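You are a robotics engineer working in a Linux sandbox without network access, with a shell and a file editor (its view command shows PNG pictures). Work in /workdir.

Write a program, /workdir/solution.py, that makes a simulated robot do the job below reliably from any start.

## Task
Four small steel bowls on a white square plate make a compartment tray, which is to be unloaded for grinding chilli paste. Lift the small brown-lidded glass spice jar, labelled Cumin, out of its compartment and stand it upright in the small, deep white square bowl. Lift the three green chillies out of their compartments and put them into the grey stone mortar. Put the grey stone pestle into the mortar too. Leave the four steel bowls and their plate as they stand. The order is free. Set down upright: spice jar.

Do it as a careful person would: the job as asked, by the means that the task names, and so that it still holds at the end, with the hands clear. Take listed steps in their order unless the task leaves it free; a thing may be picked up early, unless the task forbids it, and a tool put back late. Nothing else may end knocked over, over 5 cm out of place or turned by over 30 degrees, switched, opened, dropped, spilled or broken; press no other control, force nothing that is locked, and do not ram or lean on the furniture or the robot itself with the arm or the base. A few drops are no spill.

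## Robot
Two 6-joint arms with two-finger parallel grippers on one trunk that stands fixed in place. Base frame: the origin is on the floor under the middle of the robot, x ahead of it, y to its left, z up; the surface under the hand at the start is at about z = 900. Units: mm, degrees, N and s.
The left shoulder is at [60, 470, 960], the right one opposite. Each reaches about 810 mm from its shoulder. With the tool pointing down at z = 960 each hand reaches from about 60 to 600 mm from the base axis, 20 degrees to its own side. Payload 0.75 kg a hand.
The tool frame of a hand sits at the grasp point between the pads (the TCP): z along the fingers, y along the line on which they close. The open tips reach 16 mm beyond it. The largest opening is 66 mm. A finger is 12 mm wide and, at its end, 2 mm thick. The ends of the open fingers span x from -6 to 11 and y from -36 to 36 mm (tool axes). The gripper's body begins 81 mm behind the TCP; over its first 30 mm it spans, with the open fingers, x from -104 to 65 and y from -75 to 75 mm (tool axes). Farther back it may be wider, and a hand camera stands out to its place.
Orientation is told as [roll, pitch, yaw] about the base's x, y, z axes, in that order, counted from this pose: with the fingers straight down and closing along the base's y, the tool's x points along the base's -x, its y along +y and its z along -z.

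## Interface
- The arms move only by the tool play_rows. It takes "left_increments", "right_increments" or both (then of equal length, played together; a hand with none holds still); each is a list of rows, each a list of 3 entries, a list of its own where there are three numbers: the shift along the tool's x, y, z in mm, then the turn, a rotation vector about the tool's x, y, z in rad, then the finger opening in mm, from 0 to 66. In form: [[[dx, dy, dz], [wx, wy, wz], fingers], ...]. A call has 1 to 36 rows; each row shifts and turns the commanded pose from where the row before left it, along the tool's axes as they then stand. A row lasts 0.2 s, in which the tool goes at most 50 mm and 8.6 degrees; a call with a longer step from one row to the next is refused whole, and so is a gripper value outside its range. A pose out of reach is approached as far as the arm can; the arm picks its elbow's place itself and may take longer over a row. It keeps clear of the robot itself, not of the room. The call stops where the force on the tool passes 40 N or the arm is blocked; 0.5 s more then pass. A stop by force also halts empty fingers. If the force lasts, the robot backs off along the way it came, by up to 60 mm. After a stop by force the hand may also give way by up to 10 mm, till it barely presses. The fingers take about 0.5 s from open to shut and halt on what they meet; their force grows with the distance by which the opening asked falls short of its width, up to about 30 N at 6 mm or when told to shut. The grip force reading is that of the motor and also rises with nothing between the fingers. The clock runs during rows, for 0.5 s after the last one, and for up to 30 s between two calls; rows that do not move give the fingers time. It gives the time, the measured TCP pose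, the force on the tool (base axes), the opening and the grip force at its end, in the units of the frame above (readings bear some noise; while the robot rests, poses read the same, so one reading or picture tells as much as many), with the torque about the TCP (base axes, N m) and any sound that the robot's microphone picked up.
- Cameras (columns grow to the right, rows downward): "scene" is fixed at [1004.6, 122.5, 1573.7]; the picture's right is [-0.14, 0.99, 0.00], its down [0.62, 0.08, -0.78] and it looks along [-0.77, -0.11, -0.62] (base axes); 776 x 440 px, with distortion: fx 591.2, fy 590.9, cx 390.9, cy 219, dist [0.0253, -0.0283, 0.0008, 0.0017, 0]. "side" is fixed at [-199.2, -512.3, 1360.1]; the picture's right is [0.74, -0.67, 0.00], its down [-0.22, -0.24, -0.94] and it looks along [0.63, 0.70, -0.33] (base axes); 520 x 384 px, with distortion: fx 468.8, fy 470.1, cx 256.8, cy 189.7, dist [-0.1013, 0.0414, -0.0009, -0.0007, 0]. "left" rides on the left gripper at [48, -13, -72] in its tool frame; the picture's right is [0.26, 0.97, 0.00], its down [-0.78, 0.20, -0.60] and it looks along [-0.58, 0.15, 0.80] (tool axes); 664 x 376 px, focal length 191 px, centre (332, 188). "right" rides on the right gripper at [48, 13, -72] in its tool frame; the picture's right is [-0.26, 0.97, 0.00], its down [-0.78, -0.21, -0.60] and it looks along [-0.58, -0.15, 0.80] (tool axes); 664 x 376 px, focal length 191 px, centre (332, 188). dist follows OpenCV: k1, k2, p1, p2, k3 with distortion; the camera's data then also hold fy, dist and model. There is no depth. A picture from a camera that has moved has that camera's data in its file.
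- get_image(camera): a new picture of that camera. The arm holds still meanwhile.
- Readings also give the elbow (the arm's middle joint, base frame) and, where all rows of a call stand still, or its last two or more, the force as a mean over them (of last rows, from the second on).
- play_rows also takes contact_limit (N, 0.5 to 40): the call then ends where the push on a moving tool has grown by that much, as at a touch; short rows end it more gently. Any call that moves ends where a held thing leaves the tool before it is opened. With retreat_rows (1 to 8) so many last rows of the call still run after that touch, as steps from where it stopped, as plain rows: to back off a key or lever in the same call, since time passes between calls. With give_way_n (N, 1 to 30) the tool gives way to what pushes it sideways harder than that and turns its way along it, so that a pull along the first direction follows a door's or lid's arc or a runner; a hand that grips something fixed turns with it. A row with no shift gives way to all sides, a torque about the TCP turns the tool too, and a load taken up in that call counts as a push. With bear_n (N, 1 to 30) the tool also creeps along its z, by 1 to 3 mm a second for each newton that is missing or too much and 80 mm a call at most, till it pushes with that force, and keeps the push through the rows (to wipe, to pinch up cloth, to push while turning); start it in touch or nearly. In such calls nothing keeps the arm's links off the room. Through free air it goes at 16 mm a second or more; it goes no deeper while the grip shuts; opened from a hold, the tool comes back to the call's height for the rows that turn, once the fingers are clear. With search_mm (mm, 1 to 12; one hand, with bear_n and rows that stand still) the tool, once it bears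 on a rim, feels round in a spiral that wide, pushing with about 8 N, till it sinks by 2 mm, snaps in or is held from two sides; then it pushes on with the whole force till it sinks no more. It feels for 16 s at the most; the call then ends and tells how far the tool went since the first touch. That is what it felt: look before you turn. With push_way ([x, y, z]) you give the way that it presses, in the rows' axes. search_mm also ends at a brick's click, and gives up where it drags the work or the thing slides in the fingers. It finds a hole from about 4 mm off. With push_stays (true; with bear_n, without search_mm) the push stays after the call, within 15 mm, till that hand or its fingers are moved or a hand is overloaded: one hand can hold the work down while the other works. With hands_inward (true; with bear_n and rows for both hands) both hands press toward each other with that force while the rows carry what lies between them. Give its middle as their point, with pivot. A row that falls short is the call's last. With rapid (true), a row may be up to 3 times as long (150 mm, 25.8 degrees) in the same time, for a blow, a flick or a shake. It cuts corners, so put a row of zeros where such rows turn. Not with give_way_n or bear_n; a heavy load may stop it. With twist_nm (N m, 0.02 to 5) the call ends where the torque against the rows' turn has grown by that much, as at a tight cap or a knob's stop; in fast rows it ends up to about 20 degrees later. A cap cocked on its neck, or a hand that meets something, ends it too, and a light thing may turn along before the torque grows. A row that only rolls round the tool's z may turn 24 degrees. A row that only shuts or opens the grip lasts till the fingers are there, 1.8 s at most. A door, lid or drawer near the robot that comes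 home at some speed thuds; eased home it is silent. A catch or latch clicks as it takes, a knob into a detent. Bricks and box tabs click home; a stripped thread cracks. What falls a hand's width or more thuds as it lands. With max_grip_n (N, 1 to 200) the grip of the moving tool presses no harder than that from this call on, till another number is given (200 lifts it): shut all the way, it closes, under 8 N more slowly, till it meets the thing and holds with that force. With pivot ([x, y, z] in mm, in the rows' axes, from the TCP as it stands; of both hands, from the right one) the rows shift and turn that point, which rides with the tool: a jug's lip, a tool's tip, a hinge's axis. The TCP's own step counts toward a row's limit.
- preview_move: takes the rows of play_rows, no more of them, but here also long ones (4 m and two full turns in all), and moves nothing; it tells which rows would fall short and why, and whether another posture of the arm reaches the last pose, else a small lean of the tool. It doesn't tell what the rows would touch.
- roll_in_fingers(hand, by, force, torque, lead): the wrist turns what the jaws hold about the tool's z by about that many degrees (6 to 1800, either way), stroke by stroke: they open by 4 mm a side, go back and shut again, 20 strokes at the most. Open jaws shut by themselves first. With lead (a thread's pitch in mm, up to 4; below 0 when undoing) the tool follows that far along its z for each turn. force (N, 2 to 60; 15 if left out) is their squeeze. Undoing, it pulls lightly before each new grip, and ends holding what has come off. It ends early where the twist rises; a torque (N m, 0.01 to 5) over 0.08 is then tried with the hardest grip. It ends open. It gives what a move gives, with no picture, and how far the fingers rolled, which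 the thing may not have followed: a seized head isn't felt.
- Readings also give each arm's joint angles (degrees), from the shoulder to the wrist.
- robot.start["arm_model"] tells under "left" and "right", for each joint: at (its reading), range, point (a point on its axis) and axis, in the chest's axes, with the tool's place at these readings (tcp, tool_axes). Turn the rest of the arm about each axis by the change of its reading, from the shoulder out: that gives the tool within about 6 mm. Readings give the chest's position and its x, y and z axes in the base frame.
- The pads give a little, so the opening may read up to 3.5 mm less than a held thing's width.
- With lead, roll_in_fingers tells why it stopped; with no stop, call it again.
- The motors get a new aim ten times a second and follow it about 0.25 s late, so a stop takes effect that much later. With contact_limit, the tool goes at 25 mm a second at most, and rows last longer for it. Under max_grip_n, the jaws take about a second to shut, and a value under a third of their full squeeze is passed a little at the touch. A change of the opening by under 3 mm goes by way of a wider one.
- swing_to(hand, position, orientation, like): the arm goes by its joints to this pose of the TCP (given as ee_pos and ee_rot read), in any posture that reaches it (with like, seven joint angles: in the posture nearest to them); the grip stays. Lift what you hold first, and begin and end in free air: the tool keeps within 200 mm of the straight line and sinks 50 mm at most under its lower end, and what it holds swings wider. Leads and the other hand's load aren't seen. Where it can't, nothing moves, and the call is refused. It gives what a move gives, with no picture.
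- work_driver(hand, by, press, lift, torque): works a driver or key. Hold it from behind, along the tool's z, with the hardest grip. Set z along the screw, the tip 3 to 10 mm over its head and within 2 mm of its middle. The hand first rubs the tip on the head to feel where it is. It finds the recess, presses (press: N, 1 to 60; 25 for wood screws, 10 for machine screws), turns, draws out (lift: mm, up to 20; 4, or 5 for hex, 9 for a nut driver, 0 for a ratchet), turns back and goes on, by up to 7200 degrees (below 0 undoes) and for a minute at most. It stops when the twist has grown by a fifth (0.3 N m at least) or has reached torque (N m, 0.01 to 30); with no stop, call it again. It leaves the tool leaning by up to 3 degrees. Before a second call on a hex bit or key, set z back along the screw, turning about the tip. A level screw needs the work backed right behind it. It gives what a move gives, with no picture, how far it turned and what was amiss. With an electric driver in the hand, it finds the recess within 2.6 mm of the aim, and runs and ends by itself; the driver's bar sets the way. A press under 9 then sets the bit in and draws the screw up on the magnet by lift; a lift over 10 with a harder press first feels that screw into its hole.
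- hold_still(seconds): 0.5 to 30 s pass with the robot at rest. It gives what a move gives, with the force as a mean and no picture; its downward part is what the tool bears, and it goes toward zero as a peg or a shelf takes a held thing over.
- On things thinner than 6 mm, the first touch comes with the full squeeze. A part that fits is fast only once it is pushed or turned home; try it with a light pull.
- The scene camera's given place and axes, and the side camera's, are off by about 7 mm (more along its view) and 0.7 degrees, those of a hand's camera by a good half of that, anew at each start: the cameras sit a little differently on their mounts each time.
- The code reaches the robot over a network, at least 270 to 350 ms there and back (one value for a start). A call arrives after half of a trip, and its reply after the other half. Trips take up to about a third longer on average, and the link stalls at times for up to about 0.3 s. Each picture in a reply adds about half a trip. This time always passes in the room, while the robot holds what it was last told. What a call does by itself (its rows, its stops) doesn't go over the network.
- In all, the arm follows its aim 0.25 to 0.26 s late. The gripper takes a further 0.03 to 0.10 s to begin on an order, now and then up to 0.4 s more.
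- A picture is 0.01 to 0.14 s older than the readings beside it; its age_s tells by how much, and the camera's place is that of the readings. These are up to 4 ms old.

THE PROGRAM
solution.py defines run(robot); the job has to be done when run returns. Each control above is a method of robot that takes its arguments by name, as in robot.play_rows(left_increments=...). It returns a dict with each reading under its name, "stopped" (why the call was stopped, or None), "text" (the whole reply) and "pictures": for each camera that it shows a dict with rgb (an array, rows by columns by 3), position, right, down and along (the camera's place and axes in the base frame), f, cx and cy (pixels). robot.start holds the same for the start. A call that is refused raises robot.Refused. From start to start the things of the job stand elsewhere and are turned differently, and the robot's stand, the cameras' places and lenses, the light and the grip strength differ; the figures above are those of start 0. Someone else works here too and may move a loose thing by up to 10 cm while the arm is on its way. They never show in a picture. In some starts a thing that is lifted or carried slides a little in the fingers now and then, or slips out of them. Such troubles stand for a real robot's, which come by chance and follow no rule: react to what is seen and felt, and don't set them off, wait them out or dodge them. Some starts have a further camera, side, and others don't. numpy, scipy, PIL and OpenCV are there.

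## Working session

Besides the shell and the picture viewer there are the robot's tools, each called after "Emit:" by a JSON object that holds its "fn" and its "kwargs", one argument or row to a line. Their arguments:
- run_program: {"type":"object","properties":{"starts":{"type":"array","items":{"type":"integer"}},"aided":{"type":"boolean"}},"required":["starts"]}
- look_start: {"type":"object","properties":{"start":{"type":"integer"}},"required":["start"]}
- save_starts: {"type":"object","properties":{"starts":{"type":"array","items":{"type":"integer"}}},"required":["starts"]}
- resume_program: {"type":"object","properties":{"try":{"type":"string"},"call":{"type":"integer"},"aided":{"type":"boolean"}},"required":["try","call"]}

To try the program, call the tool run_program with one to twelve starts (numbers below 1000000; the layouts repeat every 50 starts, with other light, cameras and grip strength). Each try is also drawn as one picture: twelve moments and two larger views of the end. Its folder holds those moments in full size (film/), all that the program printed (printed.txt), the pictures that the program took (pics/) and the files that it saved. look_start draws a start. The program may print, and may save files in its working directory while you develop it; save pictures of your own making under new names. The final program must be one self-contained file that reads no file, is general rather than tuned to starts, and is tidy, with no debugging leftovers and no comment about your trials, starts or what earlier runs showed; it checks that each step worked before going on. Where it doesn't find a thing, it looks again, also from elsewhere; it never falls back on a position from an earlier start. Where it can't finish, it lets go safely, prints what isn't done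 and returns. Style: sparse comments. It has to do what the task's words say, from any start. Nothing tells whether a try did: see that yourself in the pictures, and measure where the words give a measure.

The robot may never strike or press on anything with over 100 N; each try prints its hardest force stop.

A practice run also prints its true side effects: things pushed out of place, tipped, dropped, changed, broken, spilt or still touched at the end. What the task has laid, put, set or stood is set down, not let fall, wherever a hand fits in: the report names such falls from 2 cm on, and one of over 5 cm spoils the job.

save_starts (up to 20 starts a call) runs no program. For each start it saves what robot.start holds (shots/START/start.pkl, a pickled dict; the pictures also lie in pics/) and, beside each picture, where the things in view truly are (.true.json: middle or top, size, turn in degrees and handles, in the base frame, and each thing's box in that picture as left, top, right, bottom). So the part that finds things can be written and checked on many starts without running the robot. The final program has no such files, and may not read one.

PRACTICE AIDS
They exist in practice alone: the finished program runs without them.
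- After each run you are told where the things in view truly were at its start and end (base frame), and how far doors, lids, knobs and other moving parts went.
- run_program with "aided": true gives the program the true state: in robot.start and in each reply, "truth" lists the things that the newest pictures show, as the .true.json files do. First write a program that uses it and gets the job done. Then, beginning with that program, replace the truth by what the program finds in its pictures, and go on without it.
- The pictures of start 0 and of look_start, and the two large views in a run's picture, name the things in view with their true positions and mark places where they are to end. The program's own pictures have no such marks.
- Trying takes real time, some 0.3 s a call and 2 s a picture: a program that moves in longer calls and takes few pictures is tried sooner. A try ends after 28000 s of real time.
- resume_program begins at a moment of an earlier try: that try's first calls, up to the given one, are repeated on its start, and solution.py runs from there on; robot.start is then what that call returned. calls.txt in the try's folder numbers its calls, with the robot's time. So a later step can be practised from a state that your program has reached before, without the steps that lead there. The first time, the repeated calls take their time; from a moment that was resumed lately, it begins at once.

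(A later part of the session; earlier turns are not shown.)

```bash
cd /workdir && wc -l src/*.py && cat src/f_job.py
```

```text
  166 src/a_geometry.py
  198 src/b_arm.py
  200 src/c_eye.py
  248 src/d_see.py
  230 src/e_plan.py
  451 src/f_job.py
 1493 total


# ---------------------------------------------------------------- the job

COUNT = {"jar": 1, "chilli": 3, "pestle": 1}
SQUEEZE = {"jar": 22, "chilli": 11, "pestle": 200}
SURE = {"jar": 0.3, "chilli": 0.33, "pestle": 0.37, "mortar": 0.2, "bowl": 0.35}
SURE_INSIDE = {"chilli": 0.38, "pestle": 0.22}
LEEWAY = {**FREEDOM, "jar": np.array([1, 1, 1, 0.1, 0.1, 0.1, 0, 0])}  # one camera alone misjudges the jar's tilt
GIVE = {"jar": (15, 1.5, 1.4, 0, 2, 0.2, 0.3, 0), "chilli": (4, 1.5, 4, 2, 2, 2, 3, 2),  # likely sizes of the slips
        "pestle": (7, 1.5, 22, 0, 2, 2, 3, 0)}
PARKED = np.array([0, -20, 90, 0, 90, 0.0])
HEADROOM = COUNTER + 85

# Viewpoints of the left hand (point, distance, tilt, roll); the right hand mirrors them.
WALL_VIEWS = [((600, 350, 1130), 290, 65, -55), ((620, 200, 1150), 290, 75, 0), ((560, 150, 1100), 290, 60, 55)]
SURVEY_VIEWS = [((370, 300, 930), 400, 10, 55), ((470, 200, 930), 400, 20, 55), ((350, 60, 930), 400, 18, 30),
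                ((500, 20, 930), 390, 24, 15), ((370, -110, 930), 400, 30, -45), ((420, 200, 930), 380, 12, -10)]
WIDER_VIEWS = [((280, 400, 910), 330, 0, 20), ((520, 420, 910), 330, 16, 0), ((620, 220, 910), 350, 24, -30),
               ((620, -40, 910), 360, 30, 0), ((440, 100, 910), 310, 0, -70), ((270, 100, 910), 330, 0, -20)]

Grasp = namedtuple("Grasp", "cost arm station q stopovers")


class Job:
    def __init__(self, robot):
        self.robot = robot
        self.arms = [Arm(robot, "right"), Arm(robot, "left")]
        self.eyes = {arm: Eye(arm) for arm in self.arms}
        self.containers, self.tray, self.tray_untouched = {}, [], True
        self.loose, self.placed, self.delivered = [], [], []
        self.views, self.missed, self.failed = [], [], []

    def other(self, arm):
        return self.arms[1 - self.arms.index(arm)]

    def arm_beside(self, thing):
        return self.arms[int(thing.centre[1] > 0)]

    def obstacles(self):
        return [*self.containers.values(), *self.tray, *self.loose, *self.placed]

    def goals(self, arm, kind):
        container = self.containers[CONTAINER[kind]]
        later = {self.arm_beside(thing) for thing in self.loose if CONTAINER[thing.kind] == container.kind}
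        return goals(arm, kind, container, self.placed, [other.bearing(container.centre) for other in later])

    # moving and looking

    def gaps(self, arm, path, opening, floor, obstacles=None):
        """How near the hand and its load come to the known things, for each posture of a path."""
        spheres = hand_spheres(arm.side, opening)
        if arm.load is not None:
            spheres = np.r_[spheres, np.insert(arm.load.surface(), 3, 0.0, axis=1)]
        positions, frames = map(np.array, zip(*map(arm.forward, path)))
        return clearance(spheres, positions, frames, obstacles or self.obstacles(), floor)

    def travel(self, arm, q):
        """Move to a posture by a route that stays above everything on the counter."""
        ends = [(joints, arm.forward(joints)[0][2]) for joints in (arm.joints, q)]
        for top in min(ends[0][1], ends[1][1]) + np.arange(0, 240, 15):
            route = [arm.shifted(joints, max(top - height, 0) * UP) for joints, height in ends]
            if self.gaps(arm, np.linspace(*route, 16), OPEN, HEADROOM).min() > 20:
                break
        other = self.other(arm)
        mine = np.concatenate([arm.body(joints) for joints in (*np.linspace(*route, 10), q)])
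        theirs = other.body(other.joints)
        if (norm(mine[:, None, :3] - theirs[:, :3]) - mine[:, 3:] - theirs[:, 3]).min() < 35:
            self.stand_aside(other)
        arm.move(*route, q)

    def stand_aside(self, arm):
        if arm.load is None:
            arm.move(arm.raised(arm.joints, max(1130 - arm.pose[0][2], 0)), PARKED)
        else:
            position, frame = arm.pose
            frame = rot("z", 10 * arm.side - arm.joints[0]) @ frame
            aside = arm.inverse(arm.shoulder + 480 * heading(10 * arm.side) + 190 * UP, frame)[0]
            arm.move(arm.shifted(arm.joints, max(1150 - position[2], 0) * UP), aside)

    def view(self, arm):
        return View(self.eyes[arm], self.other(arm))

    def showing(self, thing, views):
        """Those of the views in which a good part of a thing is not hidden behind the dishes."""
        dishes = [*self.containers.values(), *self.tray]
        return [view for view in (view.past(dishes, thing) for view in views) if judge(thing, view)[1] > 0.3]

    def look(self, arm, point, distance, tilt, roll=0):
        self.travel(arm, self.eyes[arm].aimed_at(point, distance, tilt, roll))
        return self.view(arm)

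    def close_views(self, arm, point, roll=0):
        arm.grip = OPEN
        return [self.look(arm, point, 270, 36), self.look(arm, point, 260, 0, roll)]

    def tour(self, viewpoints):
        views = []
        for arm in self.arms:
            if norm(self.other(arm).joints - PARKED) > 15:
                self.stand_aside(self.other(arm))
            arm.grip = OPEN
            views += [self.look(arm, (x, -arm.side * y, z), distance, tilt, -arm.side * roll)
                      for (x, y, z), distance, tilt, roll in viewpoints]
        return views

    def watch(self, arm, container):
        q = self.eyes[arm].aimed_at(container.centre + 75 * UP, 350, 38)
        if np.abs(q - arm.joints).max() > 4 or arm.grip < OPEN:
            arm.grip = OPEN
            self.travel(arm, q)

    # taking stock

    def calibrate(self):
        room = room_frame(self.robot.start["pictures"]["scene"])
        views = self.tour(WALL_VIEWS + SURVEY_VIEWS)
        for eye in self.eyes.values():
            own = [view for view in views if view.eye is eye]
            eye.calibrate_mount(own)
            eye.calibrate_joints(own, room)
            eye.calibrate_colour(own[len(WALL_VIEWS):])
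            self.views += own[len(WALL_VIEWS):]
        for view in self.views:
            view.place()
        fits = [find_container(kind, self.views) for kind in ("bowl", "mortar")]
        fits += find("pestle", self.views)[:1] + find("jar", self.views)[:1]
        align(self.arms, [thing for thing, score in fits if score > 0.7 * SURE[thing.kind]], self.views)
        for view in self.views:
            view.place()

    def read_views(self):
        """Sort what the views show into loose and placed things; returns the sightings that are in doubt."""
        fits = [find_container(kind, self.views) for kind in ("bowl", "mortar")]
        self.containers = {thing.kind: thing for thing, score in fits if score > SURE[thing.kind]}
        self.loose, self.placed, doubtful = [], [], []
        for kind, count in COUNT.items():
            container = self.containers.get(CONTAINER[kind])
            if container is None:
                continue
            delivered, things = [thing for thing in self.delivered if thing.kind == kind], []
            for thing, score in find(kind, self.views, count):
                surplus = kind != "jar" and len(things) + len(delivered) >= count
                if score > SURE[kind] + (0.2 if kind == "chilli" and juts_from(container, thing) else 0.1 * surplus):
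                    things.append(thing)
                elif score > 0.5 * SURE[kind] and (kind == "jar" or not juts_from(container, thing)):
                    doubtful.append(thing)
            loose = [thing for thing in things[:count] if not is_placed(thing, container)]
            self.loose += loose
            self.placed += (things if kind == "jar" else delivered[::-1])[:count - len(loose)]
        return doubtful

    def clear_up(self, doubtful):
        """Look closely at doubtful sightings of what is lacking."""
        for thing in doubtful:
            for arm in (self.arm_beside(thing), self.other(self.arm_beside(thing))):
                with suppress(Setback):
                    if thing.kind in self.lacking(self.loose + self.placed):
                        thing = self.inspect(arm, thing)[0]
                        placed = is_placed(thing, self.containers[CONTAINER[thing.kind]])
                        (self.placed if placed else self.loose).append(thing)
                    break

    def look_into_mortar(self):
        """See whether the rods that lie nowhere else are in the mortar, and how they have come to rest."""
        if "mortar" not in self.containers:
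            return
        mortar, rods, views = self.containers["mortar"], [k for k in self.lacking(self.loose) if k != "jar"], []
        for arm in reversed(self.arms) if rods else ():
            with suppress(Setback):
                views += self.close_views(arm, mortar.centre + 80 * UP)
            self.stand_aside(arm)
        for kind in dict.fromkeys(rods):
            inside = [thing for thing, score in find_inside(kind, mortar, views + self.views)
                      if score > SURE_INSIDE[kind] and is_placed(thing, mortar)]
            if kind == "chilli":  # they hide each other, so one that was put in need not be seen
                inside += [thing for thing in self.placed if thing.kind == kind][len(inside):]
            self.placed = [thing for thing in self.placed if thing.kind != kind] + inside[:rods.count(kind)]
        self.delivered = list(self.placed)

    def lacking(self, things):
        return [kind for kind, count in COUNT.items() for _ in range(count - sum(t.kind == kind for t in things))]

    def take_stock(self):
        if self.views:
            self.views = self.tour(SURVEY_VIEWS)
        else:
            self.calibrate()
        self.read_views()
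        if not self.lacking(self.loose + self.placed):
            self.look_into_mortar()
        if self.lacking(self.loose + self.placed):
            self.views += self.tour(WIDER_VIEWS)
            self.clear_up(self.read_views())
            self.look_into_mortar()
        if self.tray_untouched:
            self.tray = tray_under([thing for thing in self.loose
                                    if thing.kind != "pestle" and thing.centre[2] > COUNTER + 35], self.views)
        else:
            for dish in self.tray[:4]:
                locate_rim(dish, self.views, 33)

    def failures(self, thing):
        return sum(other.kind == thing.kind and norm(other.centre - thing.centre) < 35 for other in self.failed)

    def next_things(self):
        """The jar stands in the chillies' way, and the pestle goes in only when all else is seen to be in place."""
        def rank(thing):
            room_at_stem = min([other.distance(thing.point(50)[None])[0] for other in self.loose
                                if other is not thing and other.kind == "chilli"] + [20])
            return self.failures(thing) // 2, list(COUNT).index(thing.kind), -room_at_stem - thing.centre[0] / 3
        things = sorted((thing for thing in self.loose if self.failures(thing) < 4), key=rank)
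        return [thing for thing in things if thing.kind != "pestle"] or things

    # picking

    def best_grasp(self, thing, at_hand=None, stopovers=None):
        plans = []
        for arm in self.arms:
            places = stopovers or self.goals(arm, thing.kind)
            cost, station, q = plan_pick(arm, thing, places, self.obstacles(), self.missed)
            plans.append(Grasp(cost - 10 * (arm is at_hand), arm, station, q, stopovers))
        return min(plans, key=lambda plan: plan.cost)

    def choose_grasp(self, thing, at_hand=None):
        """Where no hand can both take a thing and deliver it, it is laid on the counter in between."""
        grasp = self.best_grasp(thing, at_hand)
        if grasp.cost > 120:
            poses, costs = resting_places(thing.kind, self.obstacles(), 0)
            costs += [min(self.best_grasp(poses[i]).cost, 999) + 80 for i in range(len(costs))]
            grasp = min(grasp, self.best_grasp(thing, at_hand, (poses, costs)), key=lambda plan: plan.cost)
        if grasp.q is None:
            raise Setback(f"no hand can take the {thing.kind} as it lies")
        return grasp

    def inspect(self, arm, thing, roll=0):
        views = self.close_views(arm, thing.centre, roll)
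        for dish in self.tray[:4]:
            if thing.kind == "chilli" and norm((dish.centre - thing.centre)[:2]) < 75:
                locate_rim(dish, views, 15)
        views = self.showing(thing, views) or sorted(self.views, key=lambda v: np.prod(judge(thing, v)))[-2:]
        thing, score = fit_either_way(thing, views, 6 * LEEWAY[thing.kind], 5.0)
        if score < 0.8 * SURE[thing.kind] or judge(thing, views[-1])[0] < 1.2 * SURE[thing.kind]:
            raise Setback(f"the {thing.kind} is not where it was seen")
        return thing, views

    def pick(self, thing):
        kind, arm, grasp = thing.kind, None, self.choose_grasp(thing)
        for _ in self.arms:
            if grasp.arm is not arm:
                arm = grasp.arm
                self.watch(self.other(arm), self.containers[CONTAINER[kind]])
                thing, views = self.inspect(arm, thing, grasp.q[5])
                grasp = self.choose_grasp(thing, arm)
        _, arm, station, q, _ = grasp
        position, frame = arm.forward(q)
        reach, width = position - thing.point(station), thing.shape.width_at(station)
        arm.grip = gape(width)
        self.travel(arm, arm.shifted(q, -80 * frame[:, 2]))
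        self.missed.append(thing.point(station))  # until the grasp has proved good
        for back in (40 if kind == "jar" else 26, 0):
            views += self.showing(thing, [self.view(arm)]) * 2
            thing = refine(thing, views, 4 * LEEWAY[kind])[0]
            if judge(thing, views[-1])[0] < 0.7 * SURE[kind]:
                raise Setback(f"the {kind} has moved")
            q = arm.inverse(thing.point(station) + reach, frame)[0]
            miss = norm(arm.move(arm.shifted(q, -back * frame[:, 2]), step=16))
            if miss > 15:
                raise Setback(f"something keeps the fingers from the {kind}")
        if miss > 3:
            arm.move(q)
        self.tray_untouched = False
        arm.set_grip(0, max_grip_n=SQUEEZE[kind])
        if not 0.3 < arm.opening / width < 1.45:
            raise Setback(f"the fingers missed the {kind}")
        arm.take(thing)
        arm.taken_at = q
        self.lift(arm, q)
        self.check_load(arm)
        self.missed.pop()
        return grasp

    def lift(self, arm, q):
        """Raise the load straight up, or aslant where it would catch under a container's rim."""
        def room(top):
            return min(4, *self.gaps(arm, np.linspace(q, top, 8)[2:], arm.opening, 0, self.containers.values()))
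        tops = [arm.shifted(q, shift) for shift in lattice((0, -25, 25), (0, -25, 25), [70])]
        arm.move(max(tops, key=room), step=18)

    def check_load(self, arm, side_view=None):
        """Make sure that the load is still held, and see how it sits in the fingers now."""
        arm.check_hold()
        position, frame = arm.pose
        thing = arm.load.moved(position, frame)
        pinch, give = position + frame @ PINCH[thing.kind], np.array(GIVE[thing.kind])
        ways = (slips(thing, pinch, frame) * give[:, None])[give > 0]
        own_view = self.view(arm)
        if side_view and thing.kind == "pestle":
            thing = fit_between_pads(thing, slips(thing, pinch, frame), [side_view, own_view])[0]
        else:
            seen, score = refine(thing, [own_view], ways, loyalty=0.01)
            thing = seen if score > 0.22 else thing
        if side_view and thing.kind == "chilli":
            seen = fit_between_pads(thing, slips(thing, pinch, frame), [side_view])[0]
            score, share = judge(seen, side_view)
            thing = seen if score > 0.6 and share > 0.25 else thing
        arm.take(thing)

    # placing

    def find_again(self, container, helper):
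        self.stand_aside(self.other(helper))
        views = []
        for shifts in ([(0, 0, 50), (-60, 30, 50), (60, -30, 50)], [(0, 110, 50), (0, -110, 50)]):
            views += [self.look(helper, container.centre + shift, 360, 16) for shift in shifts]
            seen, score = find_container(container.kind, views, container.centre[:2], (144, 144))
            if score > SURE[seen.kind]:
                return seen
        raise Setback(f"the {container.kind} is not to be seen")

    def follow(self, container, view):
        """Check on a container in the free hand's view; returns whether it stands where it was known to."""
        helper = view.eye.arm
        seen, score = find_container(container.kind, [view], container.centre[:2], (108, 108))
        if score > 0.5 * SURE[seen.kind] and norm(seen.centre - container.centre) < 14:
            return True
        seen = self.find_again(container, helper)
        shift = seen.centre - container.centre
        if norm(shift) < 10:
            return True
        self.containers[seen.kind] = seen
        for thing in self.placed:
            thing.centre += shift * (CONTAINER[thing.kind] == seen.kind)
        self.watch(helper, seen)
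        return False

    def foot_level(self, arm, q):
        return arm.load.moved(*arm.forward(q)).surface()[:, 2].min()

    def over(self, arm, q, level):
        """The posture above `q` in which the lowest point of the load is at the given level."""
        return arm.shifted(q, (level - self.foot_level(arm, q)) * UP)

    def deliver(self, arm):
        kind, aim, steady, blocked = arm.load.kind, None, False, []
        for attempt in range(12):
            container = self.containers[CONTAINER[kind]]
            rim = COUNTER + container.shape.high
            q = plan_place(arm, self.goals(arm, kind), self.obstacles(), blocked)
            if q is None:
                raise Setback(f"the {arm.name} hand cannot bring the {kind} into the {container.kind}")
            (position, frame), above = arm.forward(q), self.over(arm, q, rim + 35)
            if steady and norm(frame - aim).max() < 0.15 * attempt:
                if norm(arm.pose[0] - arm.forward(above)[0]) > 50:
                    self.travel(arm, above)
                arm.move(self.over(arm, q, rim + 12), step=18)
                spare = np.clip(self.foot_level(arm, q) - COUNTER - 15, 0, 13)  # the hand may settle on the rim
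                if self.lower(arm, arm.raised(q, -spare)) - spare < min(15 + 6 * len(blocked), 33):
                    self.placed.append(arm.load.moved(*arm.pose))
                    self.delivered.append(self.placed[-1])
                    return self.release(arm)
                blocked.append(position)
                arm.move(above, step=18)
            else:
                self.travel(arm, above)
            aim = frame
            self.watch(self.other(arm), container)
            side_view = self.view(self.other(arm))
            self.check_load(arm, side_view)
            steady = self.follow(container, side_view)
        raise Setback(f"the {kind} cannot be set down in the {container.kind}")

    def lay_aside(self, arm, places=None):
        places = places or resting_places(arm.load.kind, self.obstacles(), -250 * arm.side)
        q = plan_place(arm, places, self.obstacles())
        if q is None:
            raise Setback(f"there is no room to lay the {arm.load.kind} down")
        self.travel(arm, arm.shifted(q, 90 * UP))
        arm.move(arm.shifted(q, 45 * UP), step=18)
        if self.lower(arm, q) > 35:
            raise Setback(f"something is in the way of the {arm.load.kind}")
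        self.release(arm)

    def put_back(self, arm):
        path = [arm.shifted(arm.taken_at, height * UP) for height in range(130, -1, -5)]
        touching = self.gaps(arm, path, arm.opening, COUNTER) < 0
        self.travel(arm, path[0])
        self.lower(arm, path[touching.argmax() if touching.any() else -1])
        self.release(arm)

    def lower(self, arm, q):
        """Bring the load down; returns how far above its aim it has come to rest."""
        arm.check_hold()
        miss = arm.move(arm.shifted(q, 30 * UP), q, step=13, free=False)
        arm.check_hold()
        return miss[2]

    def release(self, arm):
        arm.load = None
        arm.move(arm.joints, free=False)  # takes the strain off, so that the hand does not jump as it opens
        arm.set_grip(arm.opening + 14, wait=4)
        back = arm.shifted(arm.joints, -36 * arm.pose[1][:, 2])
        arm.move(back, step=16, free=False)
        arm.grip = min(arm.grip + 20, OPEN)
        arm.move(arm.shifted(back, 70 * UP), step=20)

    # the whole

    def attempt(self, step, *arguments):
        try:
            step(*arguments)
            return True
        except Setback as trouble:
            print(trouble)
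            return False

    def transfer(self, thing):
        self.loose.remove(thing)
        grasp = self.pick(thing)
        if grasp.stopovers:
            self.lay_aside(grasp.arm, grasp.stopovers)
        else:
            self.deliver(grasp.arm)

    def free_hands(self):
        for arm in self.arms:
            for way in (self.deliver, self.lay_aside, self.put_back):
                if arm.holding:
                    self.attempt(way, arm)
            if arm.load is not None or arm.pose[0][2] < HEADROOM + 50:
                self.attempt(self.release, arm)

    def carry_out(self):
        for rounds_left in range(14, -1, -1):
            if self.attempt(self.take_stock):
                things = self.next_things()
                if not things or not rounds_left:
                    break
                for thing in things:
                    if not self.attempt(self.transfer, thing):
                        self.failed.append(thing)
                        break
            self.free_hands()
        for arm in self.arms:
            self.attempt(self.stand_aside, arm)
        for kind in self.lacking(self.placed):
            print(f"Not done: a {kind} is not known to be in the {CONTAINER[kind]}.")


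def run(robot):
    Job(robot).carry_out()
```

```bash
cd /workdir && cat src/e_plan.py
```

```text
# ---------------------------------------------------------------- planning

CLUTTER = COUNTER + 40  # low dishes may stand anywhere, so only fingers go beneath this height
NEAR_RIM = COUNTER + 65
# Where along its length a thing may be held, and at what cost.
STATIONS = {"chilli": {-10: 0, -20: 3, 5: 3, 19: 4, 25: 12, -32: 45, 35: 45, -42: 90},
            "pestle": {-18: 0, -32: 2, 0: 10, -55: 20, 45: 25}, "jar": {12: 0, 0: 6, 42: 12, -28: 25}}
PINCH = {"chilli": (2.0, 0.0, 6.0), "pestle": (2.0, 0.0, 2.0), "jar": (2.0, 0.0, 3.0)}
CONTAINER = {"jar": "bowl", "chilli": "mortar", "pestle": "mortar"}


def tray_under(things, views):
    """The steel bowls that carry these things, and the plate if all four are known."""
    tray = [Thing("compartment", [*thing.centre[:2], COUNTER]) for thing in things]
    for dish in tray:
        locate_rim(dish, views, 21)
    if len(tray) == 4:
        spots = np.array([dish.centre for dish in tray])
        corners = (spots - spots.mean(0)) @ [1, 1j, 0]
        tray.append(Thing("plate", spots.mean(0), rot("z", np.angle(-np.sum(corners ** 4), deg=True) / 4)))
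    return tray


def clearance(spheres, positions, frames, obstacles, floor):
    """The least gap between the hand, at each of the given tool poses, and its surroundings."""
    points = positions[:, None] + spheres[:, :3] @ frames.transpose(0, 2, 1)
    gaps = points[..., 2] - floor
    for thing in obstacles:
        near = np.all(np.abs(points - thing.centre) < max(thing.shape.radius, thing.shape.high) + 55, -1)
        gaps[near] = np.minimum(gaps[near], thing.distance(points[near]))
    return (gaps - spheres[:, 3]).min(1)


def rim_clearance(opening, positions, frames, dishes):
    """The least gap between thin rims and the space that the fingers sweep as they close."""
    gaps = np.full(len(positions), 50.0)
    for dish in dishes:
        near = dish.distance(positions) < 70
        rim = dish.centre + dish.shape.rim @ dish.frame.T
        x, y, z = ((rim - positions[near, None]) @ frames[near]).T
        sides = z - 16, 0.91 * (np.abs(y) - opening / 2 - 9 + 0.45 * z), 0.95 * (np.abs(x - 2) - 9 + 0.3 * z), -75 - z
        gaps[near] = np.minimum(gaps[near], np.max(sides, 0).min(0))
    return gaps


def lack(value, wanted):
    return np.maximum(wanted - value, 0) ** 2


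def gape(width):
    return min(OPEN, width + (15 if width < 20 else 24))


def hand_frames(arm, poses, tilts, leans=(0,)):
    """Tool frames that close across rods at the given poses, as (pose index, frame, slant).

    The slant is the angle from the tool's x to the rod's axis.
    """
    index, tilt, lean, flip = lattice(np.arange(len(poses.centre)), tilts, leans, (-1, 1)).T
    rods = poses[index.astype(int)]
    bearing = arm.bearing(rods.centre)
    z = unit(heading(bearing, tilt - 90) + np.tan(np.radians(lean))[:, None] * heading(bearing + 90))
    y = flip[:, None] * unit(np.cross(z, rods.axis) + 1e-6 * heading(bearing + 90))
    frame = np.stack([np.cross(y, z), y, z], -1)
    along = np.einsum("ni,nij->nj", rods.axis, frame)
    return index.astype(int), frame, np.degrees(np.arctan2(along[:, 2], along[:, 0]))


def postures(arm, position, frame, width, obstacles, floor=COUNTER):
    """Costs and joint angles of tool poses at which the fingers work on something of the given width."""
    spheres, shut = hand_spheres(arm.side, gape(width)), hand_spheres(arm.side, width)
    camera_track = spheres[0] - np.outer((12, 24, 36), (0, 0, 1, -0.15))
    spheres = np.r_[spheres, shut[shut[:, 2] > -1], camera_track]
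    tips = position[:, 2] + (frame[:, 2] @ spheres[spheres[:, 2] > 7, :3].T).min(1)
    shortfall = np.maximum(floor + 1 - tips, 0)
    position = position + shortfall[:, None] * UP
    q, keep = arm.inverse(position, frame)
    keep &= shortfall < 8
    floors = np.where(spheres[:, 2] < -75, CLUTTER, COUNTER - 12)
    groups = ("mortar", "bowl", "jar", "pestle"), ("compartment", "plate"), ("chilli", "bunch")
    firm, tray, soft = (clearance(spheres, position[keep], frame[keep],
                                  [thing for thing in obstacles if thing.kind in kinds], floors) for kinds in groups)
    dishes = [thing for thing in obstacles if thing.kind in ("bowl", "compartment", "plate")]
    rims = np.minimum(tray, rim_clearance(gape(width), position[keep], frame[keep], dishes))
    cost = np.full(len(q), np.inf)
    cost[keep] = np.where((firm > 0) & (rims > -7), 0.7 * lack(firm, 11) + 0.25 * lack(rims, 12) + 3 * lack(rims, 5)
                          + lack(soft, 8) / 12, np.inf)
    return (cost + shortfall + (q[:, 3] / 20) ** 2 + lack(q[:, 2], 60) / 25
            + (q[:, 5] / 90) ** 2 + (frame[:, 2, 1] / 0.22) ** 2), q


def cheapest(arm, position, frame, costs, width, obstacles, limit=np.inf):
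    """The best of many tool poses that have costs of their own, as (total cost, index, joint angles)."""
    best, order = (limit, None, None), np.argsort(costs)
    for part in (order[i:i + 2000] for i in range(0, len(order), 2000)):
        if costs[part[0]] >= best[0]:
            break
        cost, q = postures(arm, position[part], frame[part], width, obstacles)
        cost += costs[part]
        if cost.min() < best[0]:
            best = cost.min(), part[cost.argmin()], q[cost.argmin()]
    return best


def holds(arm, poses, station, tilts, leans=(0,)):
    """Ways to hold a rod by its `station` at the given poses, as (pose index, position, frame, slant)."""
    ways = hand_frames(arm, poses, tilts, leans)
    index, frame, slant = (values[np.abs(np.sin(np.radians(ways[2]))) < 0.87] for values in ways)
    position = poses[index].point(station) - frame @ PINCH[poses.kind]
    position += 6 * frame[:, :, 1] * frame[:, 2:, 1]  # keeps a rolled hand's lower finger up
    return index, position, frame, slant


def gap_to(other, rods, above=COUNTER):
    """For many poses of a rod: the least gap to another thing, counting only the part above a level."""
    stations = np.arange(-50, 51, 10)
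    points = np.array([rods.point(s) for s in stations])
    girth = np.array([[rods.shape.width_at(s) / 2] for s in stations])
    return np.where(points[..., 2] > above, other.distance(points) - girth, 50).min(0)


def goals(arm, kind, container, contents, lanes):
    """Poses, with their costs, in which a thing may be let go in its container.

    `lanes` are the bearings along which hands reach in later; no rod should lean that way.
    """
    if kind == "jar":
        shifts = lattice((0, -6, 6), (0, -6, 6), [51.0])
        return (Thing(kind, container.centre + shifts @ container.frame.T, [np.eye(3)] * len(shifts)),
                2 * norm(shifts[:, :2]))
    if kind == "chilli":
        slopes, ends, spots, rest = (53, 60, 67, 75), (57, -68), (-14, 0, 14), 18
    else:
        slopes, ends, spots, rest = (48, 56, 64, 74, 85), [56], (-12, 0, 12), 40
    slope, end, swing, lift, ahead, aside = lattice(slopes, ends, range(0, 360, 30), (0, 7, 14), spots, spots).T
    azimuth = arm.bearing(container.centre) + swing
    down = heading(azimuth, -slope)
    feet = ahead[:, None] * heading(azimuth) + aside[:, None] * heading(azimuth + 90) + (rest + lift)[:, None] * UP
    poses = Thing(kind, container.centre + feet - np.abs(end)[:, None] * down,
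                  frame_along(np.sign(end)[:, None] * down))
    rim_gap = gap_to(container, poses, NEAR_RIM)
    costs = 2.2 * lift + np.where(rim_gap > 8, (rim_gap - 8) / 8, (8 - rim_gap) / 2.5) ** 2 + 25 * (end < 0)
    for other, height in product(contents, (0, 20, 40) if kind == "pestle" else [0]):  # met on the way down
        costs += lack(gap_to(other.moved(-height * UP, np.eye(3)), poses), 0) * (0.02 + height / 700)
    for lane in lanes:
        costs += 25 * ramp(angle_between(azimuth, lane), 85, 35)
    best = costs.reshape(-1, 9).argsort(1).argsort(1).ravel() < 6
    return poses[best], costs[best]


def resting_places(kind, obstacles, near_y):
    """For each of twelve directions: the best pose, with its cost, in which a thing may lie for a while."""
    front = min(thing.centre[0] for thing in obstacles)
    spots = lattice(front + np.arange(30, 181, 30), range(-420, 421, 30), [COUNTER + SHAPES[kind].radius - 2])
    if kind == "chilli":
        spots = np.array([*spots, *(thing.centre + 46 * UP for thing in obstacles if thing.kind == "compartment")])
    centres = np.repeat(spots, 12, 0)
    poses = Thing(kind, centres, frame_along(heading(30 * np.arange(len(centres)))))
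    points = np.array([poses.point(s) for s in (-60, 0, 60)])
    costs = ((centres[:, 1] - near_y) / 100) ** 2 + ((centres[:, 0] - front) / 70) ** 2
    for thing in obstacles:
        on_counter, on_tray = {"compartment": (115, -9), "plate": (70, 0)}.get(thing.kind, (70, 45))
        margin = np.where(centres[:, 2] < CLUTTER, on_counter, on_tray)
        costs += lack(thing.distance(points).min(0), margin) / 64
    best = costs.reshape(-1, 12).argmin(0) * 12 + np.arange(12)
    return poses[best], costs[best]


def plan_pick(arm, thing, places, obstacles, missed):
    """The best grasp that also allows one of the places, as (cost, station, joint angles)."""
    floor = max(COUNTER, thing.surface()[:, 2].min() - (12 if thing.centre[2] > COUNTER + 36 else 2))
    filled = [Thing("bunch", mortar.centre) for mortar in obstacles if mortar.kind == "mortar"
              and not juts_from(mortar, thing) and sum(juts_from(mortar, other) for other in obstacles) > 1]
    best = np.inf, None, None
    for station, reluctance in STATIONS[thing.kind].items():
        point, width = thing.point(station), thing.shape.width_at(station)
        _, position, frame, slant = holds(arm, thing[None], station, np.arange(-42, 80, 4), np.arange(-42, 43, 6))
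        cost, q = postures(arm, position, frame, width, obstacles + filled, floor)
        cost += reluctance + (np.sin(np.radians(slant)) / 0.3) ** 2
        cost += sum(20 * ramp(norm(point - spot), 25, 8) for spot in missed)
        for other in (other for other in obstacles if other.kind == "chilli"):  # the pads might catch that one too
            cost += 150 * ramp(other.distance(point[None]), 22, 8)
        if cost.min() >= best[0]:
            continue
        if thing.kind != "jar":  # the heavier end droops once the rod is lifted
            slant = slant + 0.35 * (8 - station) * np.cos(np.radians(slant))
        by_slant = np.where(angle_between(np.arange(360)[:, None], slant) < 2.5, cost, np.inf)
        index, position, frame, slant = holds(arm, places[0], station, np.arange(-10, 92, 4))
        slant = np.round(slant).astype(int)
        cost = places[1][index] + by_slant.min(1)[slant]
        total, chosen, _ = cheapest(arm, position, frame, cost, width, obstacles, best[0])
        if chosen is not None:
            best = total, station, q[by_slant[slant[chosen]].argmin()]
    return best


def plan_place(arm, places, obstacles, blocked=()):
    """Joint angles that bring the load, as it sits in the fingers, to the best of the places; or None."""
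    load, (poses, costs) = arm.load, places
    index, frame, slant = hand_frames(arm, poses, np.arange(-20, 96, 3))
    mismatch = angle_between(slant, np.degrees(np.arctan2(load.axis[2], load.axis[0])))
    fitting = np.flatnonzero(mismatch < (10 if load.kind == "jar" else 32))
    if not len(fitting):
        return None
    keep, rise = lattice(fitting, (0, 5, 10)).astype(int).T
    rods, frame = poses[index[keep]], frame[keep]
    foot = -52 * rods.axis[:, 2:]
    position = rods.point(foot) - np.einsum("nij,nj->ni", frame, load.point(foot)) + rise[:, None] * UP
    cost = costs[index[keep]] + (mismatch[keep] / 3) ** 2 + 3.5 * rise + 3 * norm(frame - arm.pose[1]).max(1)
    as_held = Thing(load.kind, position + frame @ load.centre, frame @ load.frame, load.bend)
    for mortar in (thing for thing in obstacles if thing.kind == "mortar"):
        cost += lack(gap_to(mortar, as_held, NEAR_RIM), 7) / 4
    for spot in blocked:
        cost += 25 * ramp(norm((position - spot)[:, :2]), 25, 0)
    return cheapest(arm, position, frame, cost, arm.opening + 1, obstacles)[2]


def is_placed(thing, container):
    if thing.kind == "jar":
        x, y, z = container.local(thing.point(-51))
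        return thing.axis[2] > UPRIGHT and max(abs(x), abs(y)) < 32 and z < 16
    lowest = min((container.local(thing.point(s)) for s in (-50, 50)), key=lambda point: point[2])
    return norm(lowest[:2]) < 52 and lowest[2] < 76 and norm(container.local(thing.centre)[:2]) < 52


def juts_from(container, thing):
    x, y, z = container.local(thing.centre)
    return np.hypot(x, y) < 60 or (np.hypot(x, y) < 125 and z > 40 and abs(thing.axis[2]) > 0.3)
```

```bash
cd /workdir && cat src/a_geometry.py src/b_arm.py
```

```text
"""Unload the compartment tray: jar into the square bowl, chillies and pestle into the mortar.

Lengths are in mm and angles in degrees, in the base frame unless named otherwise.
"""
from collections import namedtuple
from contextlib import suppress
from copy import copy
from functools import cached_property
from itertools import product

import cv2
import numpy as np
from scipy.ndimage import distance_transform_edt, gaussian_filter, map_coordinates, maximum_filter
from scipy.optimize import least_squares
from scipy.spatial.transform import Rotation

COUNTER = 900.0
UP = np.array([0.0, 0.0, 1.0])
OPEN = 66.0


class Setback(Exception):
    """A step did not work out; the scene has to be looked at again."""


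# ---------------------------------------------------------------- geometry

def rot(axes, angles):
    return Rotation.from_euler(axes, angles, degrees=True).as_matrix()


def spin(vector):
    return Rotation.from_rotvec(vector).as_matrix()


def norm(v):
    return np.linalg.norm(v, axis=-1)


def unit(v):
    return v / np.maximum(norm(v), 1e-9)[..., None]


def lattice(*values):
    return np.stack(np.meshgrid(*values, indexing="ij"), -1).reshape(-1, len(values)).astype(float)


def heading(azimuth, elevation=0.0):
    a, e = np.broadcast_arrays(np.radians(azimuth), np.radians(elevation))
    return np.stack([np.cos(a) * np.cos(e), np.sin(a) * np.cos(e), np.sin(e)], -1)


def angle_between(a, b):
    return np.abs((a - b + 180) % 360 - 180)


def frame_along(axis):
    x = unit(np.cross(np.where(np.abs(axis[..., 2:]) < 0.9, UP, [0.0, 1.0, 0.0]), axis))
    return np.stack([x, np.cross(axis, x), axis], -1)


def sample(image, pixels, outside=0.0):
    return map_coordinates(image, [pixels[..., 1], pixels[..., 0]], order=1, cval=outside)


class Shape:
    """A (radius, height) outline swept round the z axis, or round a rectangle if `core` is given."""
    CELL, MARGIN = 0.5, 50.0

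    def __init__(self, outline, core=(0.0, 0.0)):
        self.outline, self.core = np.array(outline, float), np.array(core, float)
        self.low, self.high = self.outline[:, 1].min(), self.outline[:, 1].max()
        self.radius = self.outline[:, 0].max() - self.core.min() + norm(self.core)
        self.origin = np.array([0.0, self.low - self.MARGIN])
        size = (self.outline.max(0) + self.MARGIN - self.origin) / self.CELL
        solid = np.zeros(size[::-1].astype(int), np.uint8)
        cv2.fillPoly(solid, [np.round((self.outline - self.origin) / self.CELL).astype(np.int32)], 1)
        field = distance_transform_edt(1 - solid) - distance_transform_edt(solid) + solid
        self.field = cv2.GaussianBlur(field * self.CELL, (0, 0), 0.8)

    def distance(self, local):
        d = np.abs(local[..., :2]) - self.core
        radius = norm(np.maximum(d, 0)) + np.minimum(d.max(-1), 0) + self.core.min()
        cells = (np.stack([radius, local[..., 2]], -1) - self.origin) / self.CELL
        inside = np.clip(cells, 0, np.array(self.field.shape[::-1]) - 1)
        return sample(self.field, inside) + norm(cells - inside) * self.CELL

    def width_at(self, height):
        return 2 * self.CELL * np.sum(self.field[int((height - self.origin[1]) / self.CELL)] < 0)

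    @cached_property
    def surface(self):
        run = np.r_[0, np.cumsum(norm(np.diff(self.outline, axis=0)))]
        at = np.union1d(run, np.arange(0, run[-1], 12.0))
        radius, height = (np.interp(at, run, column)[:, None, None] for column in self.outline.T)
        ring = heading(np.arange(15, 360, 30))
        points = ring * (radius - self.core.min()) + np.sign(ring) * np.r_[self.core, 0] + UP * height
        return points.reshape(-1, 3)

    @cached_property
    def rim(self):
        spokes = self.radius * heading(np.arange(0, 360, 6))
        hubs = np.clip(spokes, -np.r_[self.core, 0], np.r_[self.core, 0])
        return np.concatenate([hubs + (radius - self.core.min()) * unit(spokes - hubs) + height * UP
                               for radius, height in self.outline if height == self.high])


SHAPES = {
    "chilli": Shape([(0, -65), (2.2, -57), (4, -45), (5.7, -30), (6.9, -15), (7.6, 0), (7.8, 15),
                     (7.8, 34), (5, 41), (2, 45), (2, 58), (0, 58)]),
    "pestle": Shape([(0, -75.5), (9, -75.5), (12.5, -71), (13.2, -65), (13.4, -10), (13.8, 0), (16.3, 20),
                     (19.5, 48), (17.5, 60), (14, 70), (8, 75.5), (0, 75.5)]),
    "jar": Shape([(0, -51.5), (21.5, -51.5), (21.5, 21), (17, 31), (19.5, 33.5), (19.5, 51.5), (0, 51.5)]),
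    "mortar": Shape([(0, 0), (42, 0), (45, 15), (58, 35), (64, 60), (63, 88), (61, 90), (52, 90), (50, 86),
                     (46, 50), (36, 31), (22, 22), (0, 21)]),
    "bunch": Shape([(0, 80), (55, 80), (74, 100), (72, 125), (58, 146), (0, 146)]),  # chillies in the mortar
    "bowl": Shape([(0, 0), (38, 0), (56, 53), (62, 54), (62, 57), (53, 57), (36, 3), (0, 3)], (47.5, 42)),
    "compartment": Shape([(0, 0), (29, 0), (37, 37), (39, 37), (39, 40), (35.5, 40), (27, 7), (0, 7)]),
    "plate": Shape([(97, 0), (104, 0), (113.5, 14), (113.5, 17), (108, 17)], (100, 94)),
}


def bow(station):
    return np.minimum(((station + 8) / 50) ** 2, 2)


class Thing:
    """A shape at one pose or at many. A rod's own z runs to its thick end, the jar's to its lid."""

    def __init__(self, kind, centre, frame=np.eye(3), bend=(0.0, 0.0)):
        self.kind, self.shape = kind, SHAPES[kind]
        self.centre, self.frame, self.bend = np.array(centre, float), np.array(frame), np.array(bend, float)

    @property
    def axis(self):
        return self.frame[..., 2]

    def point(self, station):
        return self.centre + station * self.axis + bow(station) * np.sum(self.frame[..., :2] * self.bend, -1)

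    def reversed(self):
        return Thing(self.kind, self.centre, self.frame * [1, -1, -1], self.bend * [1, -1])

    def __getitem__(self, index):
        return Thing(self.kind, self.centre[index], self.frame[index], self.bend)

    def varied(self, changes):
        """One or many copies, each changed by a shift, a rotation vector in degrees and a bend."""
        return Thing(self.kind, self.centre + changes[..., :3], spin(np.radians(changes[..., 3:6])) @ self.frame,
                     self.bend + changes[..., 6:])

    def moved(self, shift, turn):
        return Thing(self.kind, shift + turn @ self.centre, turn @ self.frame, self.bend)

    def local(self, points):
        local = (points - self.centre) @ self.frame
        if self.bend.any():
            local[..., :2] -= self.bend * bow(local[..., 2:])
        return local

    def distance(self, points):
        return self.shape.distance(self.local(points))

    def surface(self):
        return self.centre + self.shape.surface @ self.frame.T


# ---------------------------------------------------------------- arms

UPPER_ARM, FOREARM, HAND, ELBOW_KINK = 305.86, 300.0, 199.74, 11.23
DOWN = np.diag([-1.0, 1.0, -1.0])
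JOINT_LOW = np.array([-110, -60, 45, -60, -30, -168])  # with a straighter elbow, friction reads as a collision
JOINT_HIGH = np.array([110, 64, 150, 60, 122, 168])


def joint_lag(q, play):
    """How far the soft joints rest behind their command; `play`, from -1 to 1, tells which way they last turned."""
    upper, forearm, hand = np.sin(np.radians([q[1] + ELBOW_KINK, q[1] + q[2], q[1] + q[2] + q[4]]))
    weight = 0.76 * upper + 0.38 * forearm
    return play * [0.1, 0.55 + 0.6 * weight, 0.4, 0, 0.24, 0.12] - [0, 1.6 * weight, 0.4, 0, 0.2 * hand, 0]


def hand_spheres(side, opening):
    """The hand as spheres (x, y, z, radius) in its tool frame, camera first; the fingers lie ahead of z = -75."""
    spheres = [(54, 14 * side, -80, 12), (38, 14 * side, -88, 6), (-83, 0, -108, 30)]
    spheres += [(0, 0, z, 34) for z in (-130, -165, -200)]
    spheres += [(s * (30 - abs(y) / 5), y, z, 3) for s, y, z in product((-1, 1), range(-72, 73, 24), (-81, -103))]
    for z, back, front in ((16, -2, 7), (8, -5, 9), (0, -7, 11), (-12, -11, 14), (-28, -17, 17),
                           (-45, -23, 24), (-68, -20, 18)):
        faces = (0.09 * (16 - z), min(2 + 0.45 * (16 - z), 27))
        spheres += [(x, s * (opening / 2 + y), z, 0) for s, x, y in product((-1, 1), (back, front), faces)]
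    return np.array(spheres, float)


class Arm:
    """Kinematics and motion of one arm. Joint angles are the true ones: reading plus `offset`."""

    def __init__(self, robot, name):
        self.robot, self.name = robot, name
        self.side = 1 if name == "right" else -1
        self.signs = np.array([self.side, 1, 1, self.side, 1, self.side])
        start = robot.start
        self.shoulder = np.add(start["arm_model"][name]["point"][1], start["chest position"])
        self.offset, self.drift = np.zeros(6), np.zeros(3)
        self.read(start)
        self.play, self.trim = np.zeros(6), np.zeros(6)
        self.grip, self.load, self.taken_at, self.command = OPEN, None, None, None

    def read(self, reply):
        self.read_joints = np.delete(reply[self.name + "_joint angles"], 2) * self.signs
        self.read_pose = np.array(reply[self.name + "_ee_pos"], float), rot("xyz", reply[self.name + "_ee_rot"]) @ DOWN
        self.opening = reply[self.name + "_grip_width"]

    @property
    def joints(self):
        return self.read_joints + self.offset

    @property
    def pose(self):
        return self.corrected(self.read_joints, *self.read_pose)

    @property
    def holding(self):
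        return self.load is not None and self.opening > 2.5

    def check_hold(self):
        if not self.holding:
            raise Setback(f"the {self.load.kind} has slipped from the fingers")

    def corrected(self, read_joints, position, frame):
        p0, r0 = self.forward(read_joints)
        p1, r1 = self.forward(read_joints + self.offset)
        return p1 + r1 @ r0.T @ (position + self.drift - p0), r1 @ r0.T @ frame

    def take(self, thing):
        position, frame = self.pose
        self.load = thing.moved(-frame.T @ position, frame.T)

    def displace(self, shift):
        self.shoulder, self.drift = self.shoulder + shift, self.drift + shift

    def chain(self, q):
        """The joints' axes, a point on each of them, and the tool's frame."""
        waist = rot("z", q[0])
        forearm = waist @ rot("y", q[1] + q[2])
        tool = forearm @ rot("ZYZ", q[3:])
        elbow = self.shoulder + waist @ rot("y", q[1] + ELBOW_KINK) @ UP * UPPER_ARM
        wrist = elbow + forearm[:, 2] * FOREARM
        axes = [UP, waist[:, 1], waist[:, 1], forearm[:, 2], forearm @ rot("z", q[3])[:, 1], tool[:, 2]]
        return np.array(axes), np.array([self.shoulder, self.shoulder, elbow, wrist, wrist, wrist]), tool

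    def forward(self, q):
        _, points, tool = self.chain(q)
        return points[-1] + tool[:, 2] * HAND, tool

    def inverse(self, position, frame):
        """Joint angles for one or many tool poses, and whether they lie within the arm's range."""
        wrist = position - frame[..., 2] * HAND - self.shoulder
        span = np.clip(norm(wrist), 50, UPPER_ARM + FOREARM - 0.01)
        waist = np.degrees(np.arctan2(wrist[..., 1], wrist[..., 0]))
        upper = np.degrees(np.arccos(unit(wrist)[..., 2])
                           - np.arccos((UPPER_ARM ** 2 + span ** 2 - FOREARM ** 2) / (2 * UPPER_ARM * span)))
        fold = np.degrees(np.arccos((span ** 2 - UPPER_ARM ** 2 - FOREARM ** 2) / (2 * UPPER_ARM * FOREARM)))
        m = rot("zy", np.stack([-waist, -upper - fold], -1)) @ frame
        twist = (np.degrees(np.arctan2(m[..., 1, 2], m[..., 0, 2])) + 90) % 180 - 90
        m = rot("zy", np.stack([-twist, 0 * twist], -1)) @ m
        q = np.stack([waist, upper - ELBOW_KINK, fold + ELBOW_KINK, twist,
                      np.degrees(np.arctan2(m[..., 0, 2], m[..., 2, 2])),
                      np.degrees(np.arctan2(m[..., 1, 0], m[..., 1, 1]))], -1)
        return q, np.all((q > JOINT_LOW) & (q < JOINT_HIGH), -1)

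    def bearing(self, point):
        d = point - self.shoulder
        return np.degrees(np.arctan2(d[..., 1], d[..., 0]))

    def raised(self, q, height):
        """The same posture swung up about the shoulder, which never leaves the arm's reach."""
        lever = norm((self.forward(q)[0] - self.shoulder)[:2])
        return q - np.degrees(height / lever) * np.eye(6)[1]

    def shifted(self, q, shift):
        position, frame = self.forward(q)
        moved, reached = self.inverse(position + shift, frame)
        smooth = reached and moved[2] > min(q[2], 54) and np.abs(moved - q)[3] < 20
        return moved if smooth else self.raised(q, norm(shift))

    def body(self, q):
        """Spheres (x, y, z, radius) that fill the hand and the forearm."""
        position, frame = self.forward(q)
        hand = hand_spheres(self.side, self.opening)
        forearm = np.linspace(*self.chain(q)[1][2:4], 8)
        return np.r_[np.c_[position + hand[:, :3] @ frame.T, hand[:, 3]], np.c_[forearm, [40] * 8]]

    def call(self, control, **arguments):
        """Use a control of the robot; returns False if the arm fell short of a pose."""
        try:
            reply = control(**arguments)
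        except self.robot.Refused as refusal:
            self.command = self.pose_for(self.joints)
            raise Setback(f"the {self.name} arm refused a move: {refusal}") from None
        self.read(reply)
        if reply["stopped"]:
            self.command = None
            raise Setback(f"the {self.name} arm {reply['stopped']}")
        return "out of reach" not in reply["text"]

    def play_rows(self, rows, **options):
        return all(self.call(self.robot.play_rows, **{self.name + "_increments": rows[i:i + 36]}, **options)
                   for i in range(0, len(rows), 36))

    def set_grip(self, opening, wait=1, **options):
        self.grip = float(np.clip(opening, 0, OPEN))
        self.play_rows([[[0, 0, 0], [0, 0, 0], self.grip]] * wait, **options)

    def pose_for(self, q):
        """The pose to command so that the joints come to rest at `q`."""
        position, frame = self.forward(q - self.offset + joint_lag(q, self.play) + self.trim)
        return position - self.drift, frame

    def swing(self, q):
        """Go a short way by the joints alone, which also makes the commanded pose known."""
        self.command = position, frame = self.pose_for(q)
        self.call(self.robot.swing_to, hand=self.name, position=position.tolist(),
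                  orientation=Rotation.from_matrix(frame @ DOWN).as_euler("xyz", degrees=True).tolist(),
                  like=np.insert((q - self.offset) * self.signs, 2, 0).tolist())

    def move(self, *waypoints, step=36.0, free=True):
        """Go through joint waypoints, easing in and out; returns by how much the tool misses the last one."""
        path = np.array([self.joints, *waypoints])
        lever = max(norm(self.forward(q)[0] - self.shoulder) for q in path)
        cost = np.radians([lever, lever, 480, 290, 290, 290])
        run = np.r_[0, np.cumsum(norm(np.diff(path, axis=0) * cost) + 1e-6)]
        count = int(np.ceil(run[-1] / step)) + 2
        pace = np.minimum(np.minimum(np.arange(count), np.arange(count)[::-1]) + 0.6, 2.5)
        self.trace(np.stack([np.interp(np.cumsum(pace) / pace.sum() * run[-1], run, column) for column in path.T], -1))
        miss = self.pose[0] - self.forward(path[-1])[0]
        if free:
            if norm(miss) > 22:
                raise Setback(f"something holds the {self.name} arm back")
            self.trim = np.clip(self.trim + (path[-1] - self.joints) * [0.8, 0.8, 0.8, 0, 0.8, 0], -1.2, 1.2)
        return miss

    def trace(self, path):
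        if self.command is None:
            self.swing(self.joints)
        rows = []
        for last, q in zip([self.joints, *path], path):
            self.play = np.clip(self.play + (q - last) / 0.4, -1, 1)
            rows += self.rows_to(*self.pose_for(q))
        if not self.play_rows(rows + [[[0, 0, 0], [0, 0, 0], self.grip]]):  # rows may fail at a straight wrist
            reached = np.argmin([norm(self.forward(q)[0] - self.pose[0]) for q in path])
            past = next((i for i in range(reached + 1, len(path)) if abs(path[i, 4]) > 5), len(path) - 1)
            self.swing(path[past])
            if past < len(path) - 1:
                self.trace(path[past + 1:])

    def rows_to(self, position, frame):
        start, axes = self.command
        turn = Rotation.from_matrix(axes.T @ frame).as_rotvec()
        count = int(max(norm(position - start) / 48, np.degrees(norm(turn)) / 8.3)) + 1
        self.command = position, frame
        return [[((position - start) @ axes @ spin(turn * i / count) / count).tolist(),
                 (turn / count).tolist(), self.grip] for i in range(count)]
```

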